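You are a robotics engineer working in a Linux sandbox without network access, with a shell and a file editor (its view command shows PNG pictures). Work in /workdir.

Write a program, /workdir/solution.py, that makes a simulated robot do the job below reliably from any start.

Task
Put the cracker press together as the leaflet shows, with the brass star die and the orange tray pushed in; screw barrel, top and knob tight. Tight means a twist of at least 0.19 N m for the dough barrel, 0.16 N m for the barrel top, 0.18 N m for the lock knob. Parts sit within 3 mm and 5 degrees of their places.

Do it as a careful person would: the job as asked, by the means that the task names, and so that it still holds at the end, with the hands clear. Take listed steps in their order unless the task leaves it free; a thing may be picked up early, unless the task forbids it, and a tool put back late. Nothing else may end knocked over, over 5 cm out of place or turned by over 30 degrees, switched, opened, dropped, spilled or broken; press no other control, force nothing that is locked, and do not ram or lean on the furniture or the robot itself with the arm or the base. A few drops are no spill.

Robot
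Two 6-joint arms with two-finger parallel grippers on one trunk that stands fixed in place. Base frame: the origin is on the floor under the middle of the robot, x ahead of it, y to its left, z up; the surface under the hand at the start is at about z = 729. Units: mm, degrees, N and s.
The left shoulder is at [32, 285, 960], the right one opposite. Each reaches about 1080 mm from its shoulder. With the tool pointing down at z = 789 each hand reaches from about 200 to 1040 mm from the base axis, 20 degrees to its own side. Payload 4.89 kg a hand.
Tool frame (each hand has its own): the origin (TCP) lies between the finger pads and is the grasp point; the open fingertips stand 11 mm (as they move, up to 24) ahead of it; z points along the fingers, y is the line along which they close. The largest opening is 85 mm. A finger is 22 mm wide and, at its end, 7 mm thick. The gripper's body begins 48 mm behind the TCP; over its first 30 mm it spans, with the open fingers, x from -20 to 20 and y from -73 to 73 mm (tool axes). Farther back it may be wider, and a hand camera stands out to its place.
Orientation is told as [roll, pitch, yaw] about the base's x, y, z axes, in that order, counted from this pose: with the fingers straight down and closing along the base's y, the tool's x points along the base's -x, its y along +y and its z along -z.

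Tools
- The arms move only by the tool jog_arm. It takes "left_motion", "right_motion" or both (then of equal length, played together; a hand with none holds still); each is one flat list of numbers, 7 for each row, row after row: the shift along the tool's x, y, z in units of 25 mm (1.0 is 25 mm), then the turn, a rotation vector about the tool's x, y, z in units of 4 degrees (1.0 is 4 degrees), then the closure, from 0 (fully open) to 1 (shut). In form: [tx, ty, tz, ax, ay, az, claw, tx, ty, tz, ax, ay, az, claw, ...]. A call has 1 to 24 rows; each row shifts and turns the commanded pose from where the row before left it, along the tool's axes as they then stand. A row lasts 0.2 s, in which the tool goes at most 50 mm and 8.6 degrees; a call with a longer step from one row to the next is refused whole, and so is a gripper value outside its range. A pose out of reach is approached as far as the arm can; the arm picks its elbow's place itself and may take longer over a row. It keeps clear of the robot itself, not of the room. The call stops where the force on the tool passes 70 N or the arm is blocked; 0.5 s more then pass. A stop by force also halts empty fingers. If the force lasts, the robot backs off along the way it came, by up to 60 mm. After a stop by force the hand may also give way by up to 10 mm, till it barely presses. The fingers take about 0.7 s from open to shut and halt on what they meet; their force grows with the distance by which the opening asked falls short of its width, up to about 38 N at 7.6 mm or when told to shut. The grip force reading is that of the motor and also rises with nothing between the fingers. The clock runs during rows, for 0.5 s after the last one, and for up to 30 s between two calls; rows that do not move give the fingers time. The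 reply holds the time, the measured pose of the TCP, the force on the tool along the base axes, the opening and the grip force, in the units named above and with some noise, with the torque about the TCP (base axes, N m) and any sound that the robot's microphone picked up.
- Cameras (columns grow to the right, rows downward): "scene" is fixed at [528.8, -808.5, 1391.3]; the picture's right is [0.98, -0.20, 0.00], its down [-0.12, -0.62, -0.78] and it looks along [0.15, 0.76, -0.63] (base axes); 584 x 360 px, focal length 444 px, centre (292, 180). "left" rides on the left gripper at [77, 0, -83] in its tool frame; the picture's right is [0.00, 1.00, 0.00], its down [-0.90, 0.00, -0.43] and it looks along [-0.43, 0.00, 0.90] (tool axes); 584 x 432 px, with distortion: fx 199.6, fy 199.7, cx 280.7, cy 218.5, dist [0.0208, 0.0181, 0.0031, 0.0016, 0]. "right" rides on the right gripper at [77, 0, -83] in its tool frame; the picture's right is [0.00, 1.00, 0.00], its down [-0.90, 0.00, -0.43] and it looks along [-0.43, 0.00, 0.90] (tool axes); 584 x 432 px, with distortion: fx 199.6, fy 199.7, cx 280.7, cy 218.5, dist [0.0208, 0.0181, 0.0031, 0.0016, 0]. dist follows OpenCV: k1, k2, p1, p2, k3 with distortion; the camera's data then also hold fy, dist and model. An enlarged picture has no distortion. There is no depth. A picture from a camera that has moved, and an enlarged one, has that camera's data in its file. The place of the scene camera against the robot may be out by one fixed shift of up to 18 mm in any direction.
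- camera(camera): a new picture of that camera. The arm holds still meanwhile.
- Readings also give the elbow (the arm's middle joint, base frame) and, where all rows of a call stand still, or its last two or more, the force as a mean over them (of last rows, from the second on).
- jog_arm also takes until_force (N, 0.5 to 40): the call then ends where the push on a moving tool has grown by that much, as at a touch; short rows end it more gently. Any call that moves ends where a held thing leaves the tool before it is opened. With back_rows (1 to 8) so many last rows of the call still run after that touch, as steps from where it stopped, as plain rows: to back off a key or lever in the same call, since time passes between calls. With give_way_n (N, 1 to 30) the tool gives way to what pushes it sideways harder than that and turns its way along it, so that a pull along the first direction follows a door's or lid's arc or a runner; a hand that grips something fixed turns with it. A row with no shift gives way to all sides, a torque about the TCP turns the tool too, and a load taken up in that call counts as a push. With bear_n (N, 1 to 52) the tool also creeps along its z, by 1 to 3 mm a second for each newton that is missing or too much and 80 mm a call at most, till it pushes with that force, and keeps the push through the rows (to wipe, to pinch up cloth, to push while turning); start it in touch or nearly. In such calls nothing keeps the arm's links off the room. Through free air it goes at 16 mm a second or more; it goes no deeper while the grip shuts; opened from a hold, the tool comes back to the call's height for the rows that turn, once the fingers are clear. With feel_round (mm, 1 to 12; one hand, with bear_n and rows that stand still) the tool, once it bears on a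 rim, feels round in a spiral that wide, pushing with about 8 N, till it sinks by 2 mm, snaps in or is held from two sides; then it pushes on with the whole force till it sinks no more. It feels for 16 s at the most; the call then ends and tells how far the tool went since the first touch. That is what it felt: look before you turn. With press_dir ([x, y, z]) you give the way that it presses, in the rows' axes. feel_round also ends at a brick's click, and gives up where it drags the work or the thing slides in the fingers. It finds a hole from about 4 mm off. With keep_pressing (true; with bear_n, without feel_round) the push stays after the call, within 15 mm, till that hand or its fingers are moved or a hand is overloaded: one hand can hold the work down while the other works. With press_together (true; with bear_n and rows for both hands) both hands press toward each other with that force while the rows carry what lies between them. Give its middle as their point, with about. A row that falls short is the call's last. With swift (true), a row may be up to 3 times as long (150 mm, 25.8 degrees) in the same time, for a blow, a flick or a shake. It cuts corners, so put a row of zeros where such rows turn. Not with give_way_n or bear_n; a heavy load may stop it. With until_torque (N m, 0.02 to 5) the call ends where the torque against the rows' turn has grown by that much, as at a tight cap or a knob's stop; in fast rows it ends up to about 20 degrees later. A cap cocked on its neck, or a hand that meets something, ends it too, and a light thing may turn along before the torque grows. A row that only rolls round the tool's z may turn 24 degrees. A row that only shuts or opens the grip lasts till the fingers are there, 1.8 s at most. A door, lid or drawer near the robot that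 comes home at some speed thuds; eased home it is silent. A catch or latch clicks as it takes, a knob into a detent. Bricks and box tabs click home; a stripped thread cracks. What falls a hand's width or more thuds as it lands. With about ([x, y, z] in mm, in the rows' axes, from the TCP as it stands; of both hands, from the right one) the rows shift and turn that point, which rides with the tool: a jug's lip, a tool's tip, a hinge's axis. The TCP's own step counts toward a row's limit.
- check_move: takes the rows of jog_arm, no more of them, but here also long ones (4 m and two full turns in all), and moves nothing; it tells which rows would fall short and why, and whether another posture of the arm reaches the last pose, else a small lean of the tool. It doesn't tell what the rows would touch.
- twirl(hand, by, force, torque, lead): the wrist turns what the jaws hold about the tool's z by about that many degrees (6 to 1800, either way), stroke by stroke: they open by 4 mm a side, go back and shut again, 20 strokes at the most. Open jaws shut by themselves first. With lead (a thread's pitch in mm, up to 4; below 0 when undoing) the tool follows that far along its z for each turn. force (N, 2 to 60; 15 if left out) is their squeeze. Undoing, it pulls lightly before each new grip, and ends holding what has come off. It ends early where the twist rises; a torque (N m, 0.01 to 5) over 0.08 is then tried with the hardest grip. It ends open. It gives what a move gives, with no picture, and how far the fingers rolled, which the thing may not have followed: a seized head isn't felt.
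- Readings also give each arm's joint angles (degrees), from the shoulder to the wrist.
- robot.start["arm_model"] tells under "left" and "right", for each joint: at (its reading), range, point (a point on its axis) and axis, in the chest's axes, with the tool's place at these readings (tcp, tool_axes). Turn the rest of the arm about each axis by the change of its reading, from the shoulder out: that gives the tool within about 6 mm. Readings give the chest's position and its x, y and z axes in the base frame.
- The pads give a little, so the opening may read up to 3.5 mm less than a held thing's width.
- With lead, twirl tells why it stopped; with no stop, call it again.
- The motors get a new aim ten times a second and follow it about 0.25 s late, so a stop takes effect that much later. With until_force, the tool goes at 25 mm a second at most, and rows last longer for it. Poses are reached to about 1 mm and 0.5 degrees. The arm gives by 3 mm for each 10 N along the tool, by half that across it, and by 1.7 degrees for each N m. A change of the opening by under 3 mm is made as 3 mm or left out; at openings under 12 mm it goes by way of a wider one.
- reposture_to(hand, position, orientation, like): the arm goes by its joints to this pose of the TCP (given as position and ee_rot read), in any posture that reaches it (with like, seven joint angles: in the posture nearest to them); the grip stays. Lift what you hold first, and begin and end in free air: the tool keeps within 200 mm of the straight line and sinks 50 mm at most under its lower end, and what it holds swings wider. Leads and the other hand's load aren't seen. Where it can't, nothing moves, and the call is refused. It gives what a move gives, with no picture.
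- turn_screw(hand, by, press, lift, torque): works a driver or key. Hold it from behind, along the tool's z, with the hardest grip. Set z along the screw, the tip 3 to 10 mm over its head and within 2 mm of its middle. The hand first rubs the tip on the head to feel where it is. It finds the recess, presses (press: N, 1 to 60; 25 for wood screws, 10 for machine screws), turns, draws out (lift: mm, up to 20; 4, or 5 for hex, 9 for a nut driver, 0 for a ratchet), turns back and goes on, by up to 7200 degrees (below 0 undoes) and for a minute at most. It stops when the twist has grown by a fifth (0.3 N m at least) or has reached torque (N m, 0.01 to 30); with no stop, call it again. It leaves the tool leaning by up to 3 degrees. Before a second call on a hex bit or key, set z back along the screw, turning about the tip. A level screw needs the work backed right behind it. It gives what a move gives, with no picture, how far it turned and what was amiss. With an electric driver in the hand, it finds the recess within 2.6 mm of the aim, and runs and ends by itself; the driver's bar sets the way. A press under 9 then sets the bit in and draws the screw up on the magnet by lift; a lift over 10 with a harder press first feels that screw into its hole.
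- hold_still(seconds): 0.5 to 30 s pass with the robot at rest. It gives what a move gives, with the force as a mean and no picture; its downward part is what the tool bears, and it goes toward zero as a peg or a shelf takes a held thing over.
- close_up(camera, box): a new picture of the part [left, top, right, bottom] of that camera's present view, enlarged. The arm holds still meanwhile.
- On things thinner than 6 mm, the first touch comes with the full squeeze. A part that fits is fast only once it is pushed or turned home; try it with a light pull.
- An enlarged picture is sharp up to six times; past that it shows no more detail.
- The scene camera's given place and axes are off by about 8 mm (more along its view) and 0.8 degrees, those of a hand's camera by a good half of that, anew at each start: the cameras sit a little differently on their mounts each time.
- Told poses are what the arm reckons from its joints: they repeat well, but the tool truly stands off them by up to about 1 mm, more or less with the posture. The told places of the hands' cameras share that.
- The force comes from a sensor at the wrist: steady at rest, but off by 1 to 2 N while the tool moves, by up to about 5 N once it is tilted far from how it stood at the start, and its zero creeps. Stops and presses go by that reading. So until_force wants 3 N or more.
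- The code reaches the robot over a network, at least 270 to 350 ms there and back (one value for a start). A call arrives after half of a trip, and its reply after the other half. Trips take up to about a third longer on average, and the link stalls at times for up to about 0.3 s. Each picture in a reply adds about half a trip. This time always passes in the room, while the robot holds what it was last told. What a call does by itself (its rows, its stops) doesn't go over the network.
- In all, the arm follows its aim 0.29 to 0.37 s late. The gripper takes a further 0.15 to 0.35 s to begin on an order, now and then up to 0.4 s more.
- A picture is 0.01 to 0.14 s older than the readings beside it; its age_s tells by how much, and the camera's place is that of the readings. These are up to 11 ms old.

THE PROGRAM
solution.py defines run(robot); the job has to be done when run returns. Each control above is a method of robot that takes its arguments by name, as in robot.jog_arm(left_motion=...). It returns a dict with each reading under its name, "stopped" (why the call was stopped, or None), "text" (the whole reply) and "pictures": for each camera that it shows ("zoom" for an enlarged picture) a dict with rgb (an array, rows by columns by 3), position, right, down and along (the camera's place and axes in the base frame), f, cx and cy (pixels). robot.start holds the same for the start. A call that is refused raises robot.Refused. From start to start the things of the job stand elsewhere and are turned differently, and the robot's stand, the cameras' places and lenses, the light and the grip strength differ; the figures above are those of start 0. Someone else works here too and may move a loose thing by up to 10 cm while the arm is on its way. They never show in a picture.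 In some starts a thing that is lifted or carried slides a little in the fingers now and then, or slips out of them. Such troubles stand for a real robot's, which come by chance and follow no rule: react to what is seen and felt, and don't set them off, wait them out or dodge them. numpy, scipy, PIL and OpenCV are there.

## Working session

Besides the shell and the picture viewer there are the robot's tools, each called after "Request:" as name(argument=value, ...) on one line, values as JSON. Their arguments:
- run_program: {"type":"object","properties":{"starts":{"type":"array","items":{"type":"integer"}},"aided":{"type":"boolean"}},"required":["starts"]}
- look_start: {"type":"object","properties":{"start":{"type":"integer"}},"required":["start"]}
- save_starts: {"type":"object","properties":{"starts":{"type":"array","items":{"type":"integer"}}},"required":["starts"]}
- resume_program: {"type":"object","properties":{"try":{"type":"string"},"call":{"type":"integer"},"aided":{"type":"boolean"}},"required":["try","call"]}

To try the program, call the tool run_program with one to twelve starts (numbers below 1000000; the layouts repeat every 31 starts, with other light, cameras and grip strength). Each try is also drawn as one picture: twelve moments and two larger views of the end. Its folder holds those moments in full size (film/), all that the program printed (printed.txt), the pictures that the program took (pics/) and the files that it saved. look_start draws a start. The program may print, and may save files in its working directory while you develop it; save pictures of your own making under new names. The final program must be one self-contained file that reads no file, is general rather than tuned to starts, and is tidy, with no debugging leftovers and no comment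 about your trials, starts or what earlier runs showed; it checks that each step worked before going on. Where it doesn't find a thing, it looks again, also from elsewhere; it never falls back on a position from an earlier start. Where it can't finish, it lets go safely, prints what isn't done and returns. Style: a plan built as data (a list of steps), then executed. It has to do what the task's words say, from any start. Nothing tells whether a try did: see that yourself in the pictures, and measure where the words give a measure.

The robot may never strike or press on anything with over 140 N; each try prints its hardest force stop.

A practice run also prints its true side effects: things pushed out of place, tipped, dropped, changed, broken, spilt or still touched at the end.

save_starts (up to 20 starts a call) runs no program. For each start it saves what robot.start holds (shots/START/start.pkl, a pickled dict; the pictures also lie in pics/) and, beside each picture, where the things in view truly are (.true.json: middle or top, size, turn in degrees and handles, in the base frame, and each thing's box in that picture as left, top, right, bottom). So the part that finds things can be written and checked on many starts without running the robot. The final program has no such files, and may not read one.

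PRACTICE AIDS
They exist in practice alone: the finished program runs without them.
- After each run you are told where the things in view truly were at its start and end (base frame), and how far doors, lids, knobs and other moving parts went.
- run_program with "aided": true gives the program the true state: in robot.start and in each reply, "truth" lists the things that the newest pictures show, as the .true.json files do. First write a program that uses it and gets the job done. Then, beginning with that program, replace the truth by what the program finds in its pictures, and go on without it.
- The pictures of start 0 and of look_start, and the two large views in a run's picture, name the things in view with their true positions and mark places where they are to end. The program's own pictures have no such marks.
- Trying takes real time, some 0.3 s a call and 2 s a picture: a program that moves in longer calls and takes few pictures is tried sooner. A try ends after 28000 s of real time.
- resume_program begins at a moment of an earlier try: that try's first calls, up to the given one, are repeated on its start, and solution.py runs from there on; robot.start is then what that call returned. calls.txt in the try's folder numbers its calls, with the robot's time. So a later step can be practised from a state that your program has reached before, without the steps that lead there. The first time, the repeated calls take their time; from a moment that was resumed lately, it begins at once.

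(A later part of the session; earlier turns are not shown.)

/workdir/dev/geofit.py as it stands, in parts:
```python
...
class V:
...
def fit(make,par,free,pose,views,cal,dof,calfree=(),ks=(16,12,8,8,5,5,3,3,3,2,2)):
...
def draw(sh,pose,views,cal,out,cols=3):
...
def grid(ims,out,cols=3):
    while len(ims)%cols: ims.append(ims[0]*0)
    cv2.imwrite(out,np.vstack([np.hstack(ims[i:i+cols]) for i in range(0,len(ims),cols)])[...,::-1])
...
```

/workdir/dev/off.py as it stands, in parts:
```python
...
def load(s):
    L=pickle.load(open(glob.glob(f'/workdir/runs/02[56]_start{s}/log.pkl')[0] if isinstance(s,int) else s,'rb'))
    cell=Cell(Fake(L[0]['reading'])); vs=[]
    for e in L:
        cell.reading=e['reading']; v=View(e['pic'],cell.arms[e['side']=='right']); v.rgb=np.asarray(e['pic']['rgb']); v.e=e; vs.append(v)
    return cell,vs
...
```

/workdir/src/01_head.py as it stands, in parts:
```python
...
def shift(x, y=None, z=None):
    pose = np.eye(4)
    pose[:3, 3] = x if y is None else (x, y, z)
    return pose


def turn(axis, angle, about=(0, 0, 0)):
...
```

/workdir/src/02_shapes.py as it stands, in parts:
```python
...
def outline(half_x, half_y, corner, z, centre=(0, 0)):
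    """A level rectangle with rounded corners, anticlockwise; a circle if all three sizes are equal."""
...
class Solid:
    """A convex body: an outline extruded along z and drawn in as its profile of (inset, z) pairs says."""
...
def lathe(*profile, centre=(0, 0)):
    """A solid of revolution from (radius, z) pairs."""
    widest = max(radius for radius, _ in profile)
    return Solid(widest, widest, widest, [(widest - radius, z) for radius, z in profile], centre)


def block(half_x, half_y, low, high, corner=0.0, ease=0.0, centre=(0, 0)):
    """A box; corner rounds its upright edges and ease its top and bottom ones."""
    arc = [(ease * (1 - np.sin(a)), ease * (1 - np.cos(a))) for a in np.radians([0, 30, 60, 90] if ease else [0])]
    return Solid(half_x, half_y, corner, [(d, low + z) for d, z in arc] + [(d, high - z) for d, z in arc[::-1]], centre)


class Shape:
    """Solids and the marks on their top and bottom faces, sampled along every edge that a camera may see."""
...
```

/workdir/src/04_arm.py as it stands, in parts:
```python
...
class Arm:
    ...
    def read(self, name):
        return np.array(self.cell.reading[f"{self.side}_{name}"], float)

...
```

View /workdir/tmp/a.png

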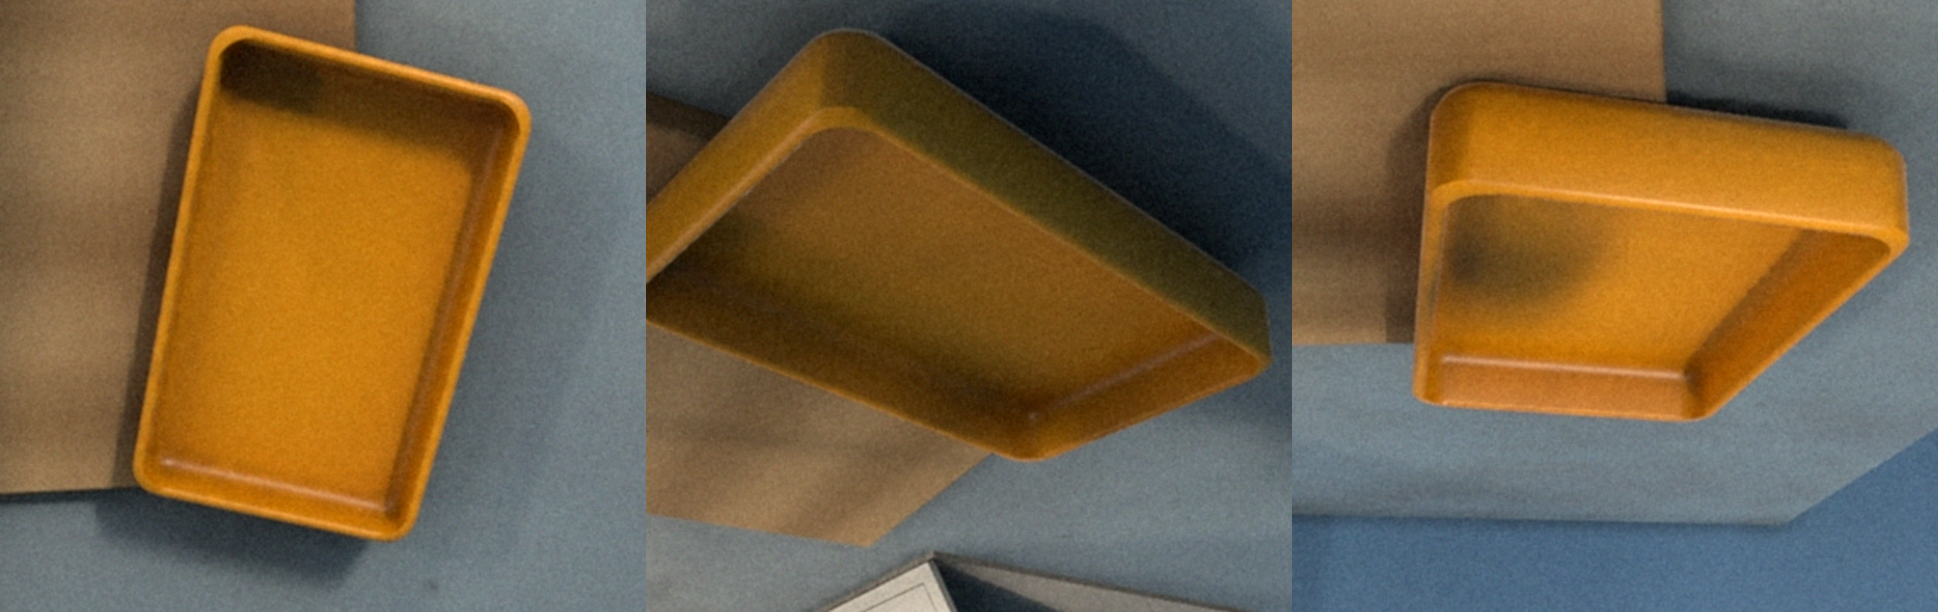

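```bash
cd /workdir && cat > dev/geofit4.py <<'EOF'
__name__='x'
exec(open('/workdir/dev/geofit.py').read())
log=pickle.load(open('/workdir/runs/004_start14/log.pkl','rb'))
cal=pickle.load(open('/workdir/tmp/cal14.pkl','rb'))
def vs(n): return [V(e) for e in log if e['name']==n]
ims=[]
def stand(p):
    return Shape([block(70, 75, 2, 12, 2.6, 2.5, (0, -20)), block(66, 32, 70, 80), lathe((23.7, 80), (23.7, 91)),
                    block(43, 2.6, 12, 22, centre=(0, 41.6)),
                    *[lathe((9, 12), (9, 70), centre=(x, 0)) for x in (-56, 56)],
                    *[block(2, 54.3, 12, 16.5, centre=(x, -15.4)) for x in (-41.2, 41.2)]], spacing=4)
par,pose=fit(stand,{},[],shift(749.4,-15,734.3)@turn(Z,165.6)@shift(0,20,0),vs('press stand'),cal,(0,1,2,5),('left','right'),ks=(5,4,4,3,3,3,2,2)); z=pose[2,3]+8
pickle.dump(cal,open('/workdir/tmp/cal14b.pkl','wb'))
def go(n,make,par,pose,dof):
    v=vs(n); print(n)
    par,pose=fit(make,par,[],pose,v,cal,dof,ks=(14,10,8))
    par,pose=fit(make,par,list(par),pose,v,cal,dof,ks=(10,8,6,5,4,4,3,3,3,3))
    ims.extend(draw(make(par),pose,v,cal,None)); print(pose[2,3]-z)
go('catch tray',lambda p:Shape([Solid(p['a'],p['b'],p['c'],[(p['d']+1.5,0),(p['d']+.4,.45),(p['d'],1.5),(0,16.5),(.4,17.5),(1.4,18)],(0,0))],[outline(p['a']-p['w'],p['b']-p['w'],p['c']-p['w'],17.6)]),dict(a=38,b=58,c=8,w=3,d=2),shift(912,297,z)@turn(Z,-103),(0,1,2,5))
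def star(p): return np.array([(r * np.cos(a), r * np.sin(a), 13) for r, a in zip([p['o'],p['i']] * 6, np.radians(np.arange(0, 360, 30)))])
import json
yaw=[t for t in json.load(open(__import__('glob').glob('/workdir/shots/14/pics/*scene.true.json')[0])) if t['name']=='star die'][0]['yaw']; print(yaw)
go('star die',lambda p:Shape([lathe((p['R']-.6,0),(p['R'],.6),(p['R'],12.4),(p['R']-.6,13))],[star(p)],spacing=1),dict(R=20,o=13.2,i=5),shift(750,109,z)@turn(Z,yaw),(0,1,2,5))
go('lock knob',lambda p:Shape([lathe((p['r'],0),(p['r'],p['a'])),lathe((p['R']-1,p['a']),(p['R'],p['a']+1),(p['R'],p['L']),(8,p['M']),(1,17))],spacing=1),dict(R=13.6,a=3,r=9,L=15,M=16.4),shift(604,-156,z),range(2))
grid(ims,'/workdir/tmp/a.png')
EOF
python dev/geofit4.py
```

```text
rms 0.53 {} [749.46 -15.04 781.81] 165.63 0.0 {'left': array([ 1.46, -1.6 ,  6.96, -0.23,  0.27, -0.34]), 'right': array([ 2.2 ,  3.08,  6.77, -0.21, -0.17,  0.12])}
catch tray
rms 1.41 {'a': 38.0, 'b': 58.0, 'c': 8.0, 'w': 3.0, 'd': 2.0} [911.26 296.64 752.24] -102.41 0.0 {}
rms 0.6 {'a': 38.4, 'b': 58.6, 'c': 8.25, 'w': 3.0, 'd': 1.13} [911.38 296.8  752.39] -102.52 0.0 {}
0.08157556389653564Traceback (most recent call last):
  File "/workdir/dev/geofit4.py", line 22, in <module>
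    yaw=[t for t in json.load(open(__import__('glob').glob('/workdir/shots/14/pics/*scene.true.json')[0])) if t['name']=='star die'][0]['yaw']; print(yaw)
                                                                                                              ~^^^^^^^^
TypeError: string indices must be integers, not 'str'
```

View /workdir/tmp/a.png

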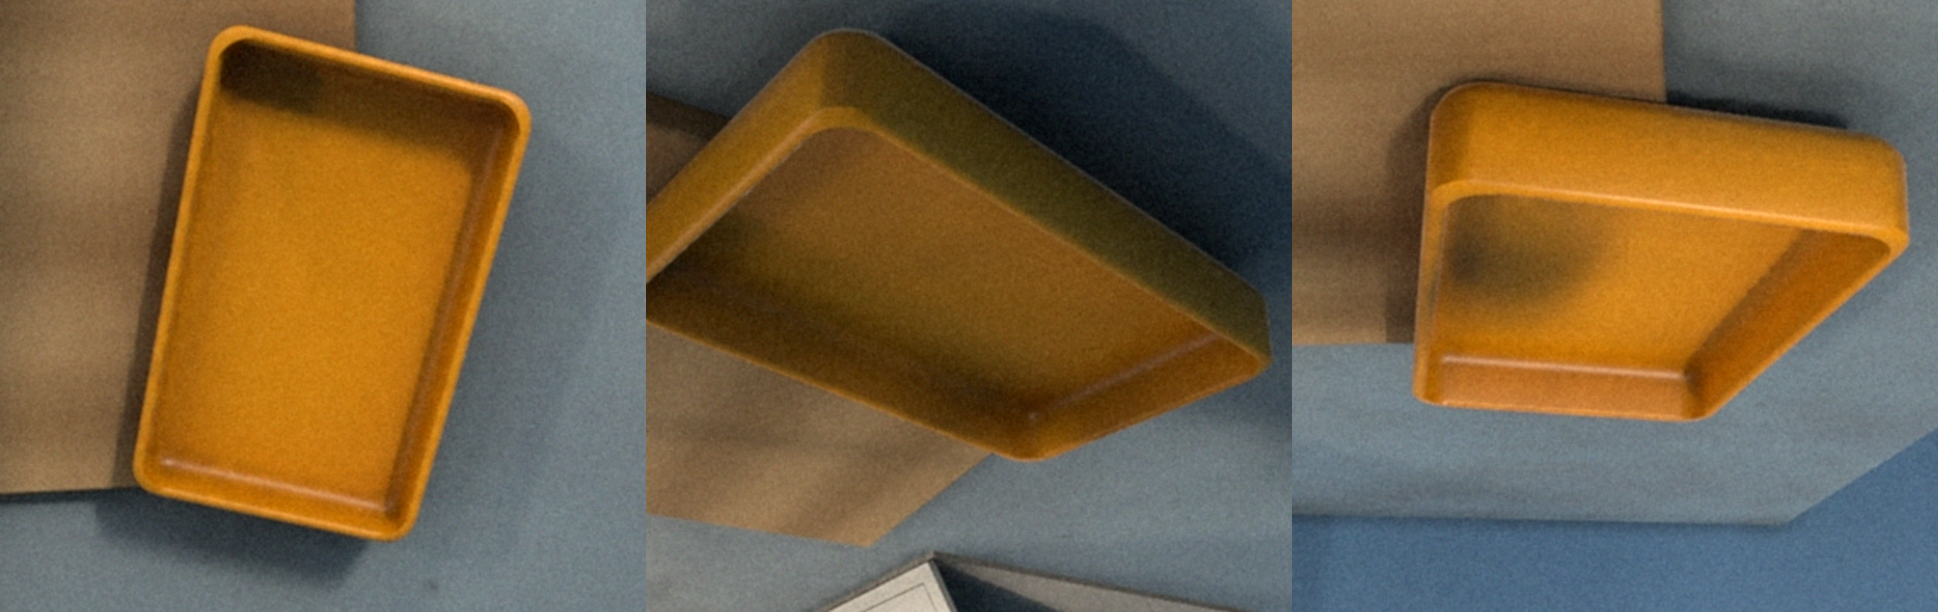

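```bash
cd /workdir && python - <<'EOF'
import re
s=open('dev/geofit4.py').read()
s=re.sub(r"yaw=\[t for.*\n","yaw=[t for e in pickle.load(open('/workdir/runs/026_start107/log.pkl','rb')) for t in e['truth'] if t['name']=='star die'][0]['yaw']; print(yaw)\n",s)
open('dev/geofit4.py','w').write(s)
EOF
python dev/geofit4.py
```

```text
rms 0.53 {} [749.46 -15.04 781.81] 165.63 0.0 {'left': array([ 1.46, -1.6 ,  6.96, -0.23,  0.27, -0.34]), 'right': array([ 2.2 ,  3.08,  6.77, -0.21, -0.17,  0.12])}
catch tray
rms 1.41 {'a': 38.0, 'b': 58.0, 'c': 8.0, 'w': 3.0, 'd': 2.0} [911.26 296.64 752.24] -102.41 0.0 {}
rms 0.6 {'a': 38.4, 'b': 58.6, 'c': 8.25, 'w': 3.0, 'd': 1.13} [911.38 296.8  752.39] -102.52 0.0 {}
0.08157556389653564
4.0
star die
rms 1.17 {'R': 20.0, 'o': 13.2, 'i': 5.0} [749.86 109.34 749.86] 4.35 0.0 {}
rms 0.7 {'R': 20.15, 'o': 12.67, 'i': 5.18} [749.91 109.34 749.82] 4.32 0.0 {}
0.014302969044933889
lock knob
rms 1.43 {'R': 13.6, 'a': 3.0, 'r': 9.0, 'L': 15.0, 'M': 16.4} [ 604.45 -156.06  751.81] 0.0 0.0 {}
rms 0.77 {'R': 13.27, 'a': 2.69, 'r': 8.92, 'L': 15.08, 'M': 16.4} [ 604.28 -155.98  751.81] 0.0 0.0 {}
0.0
```

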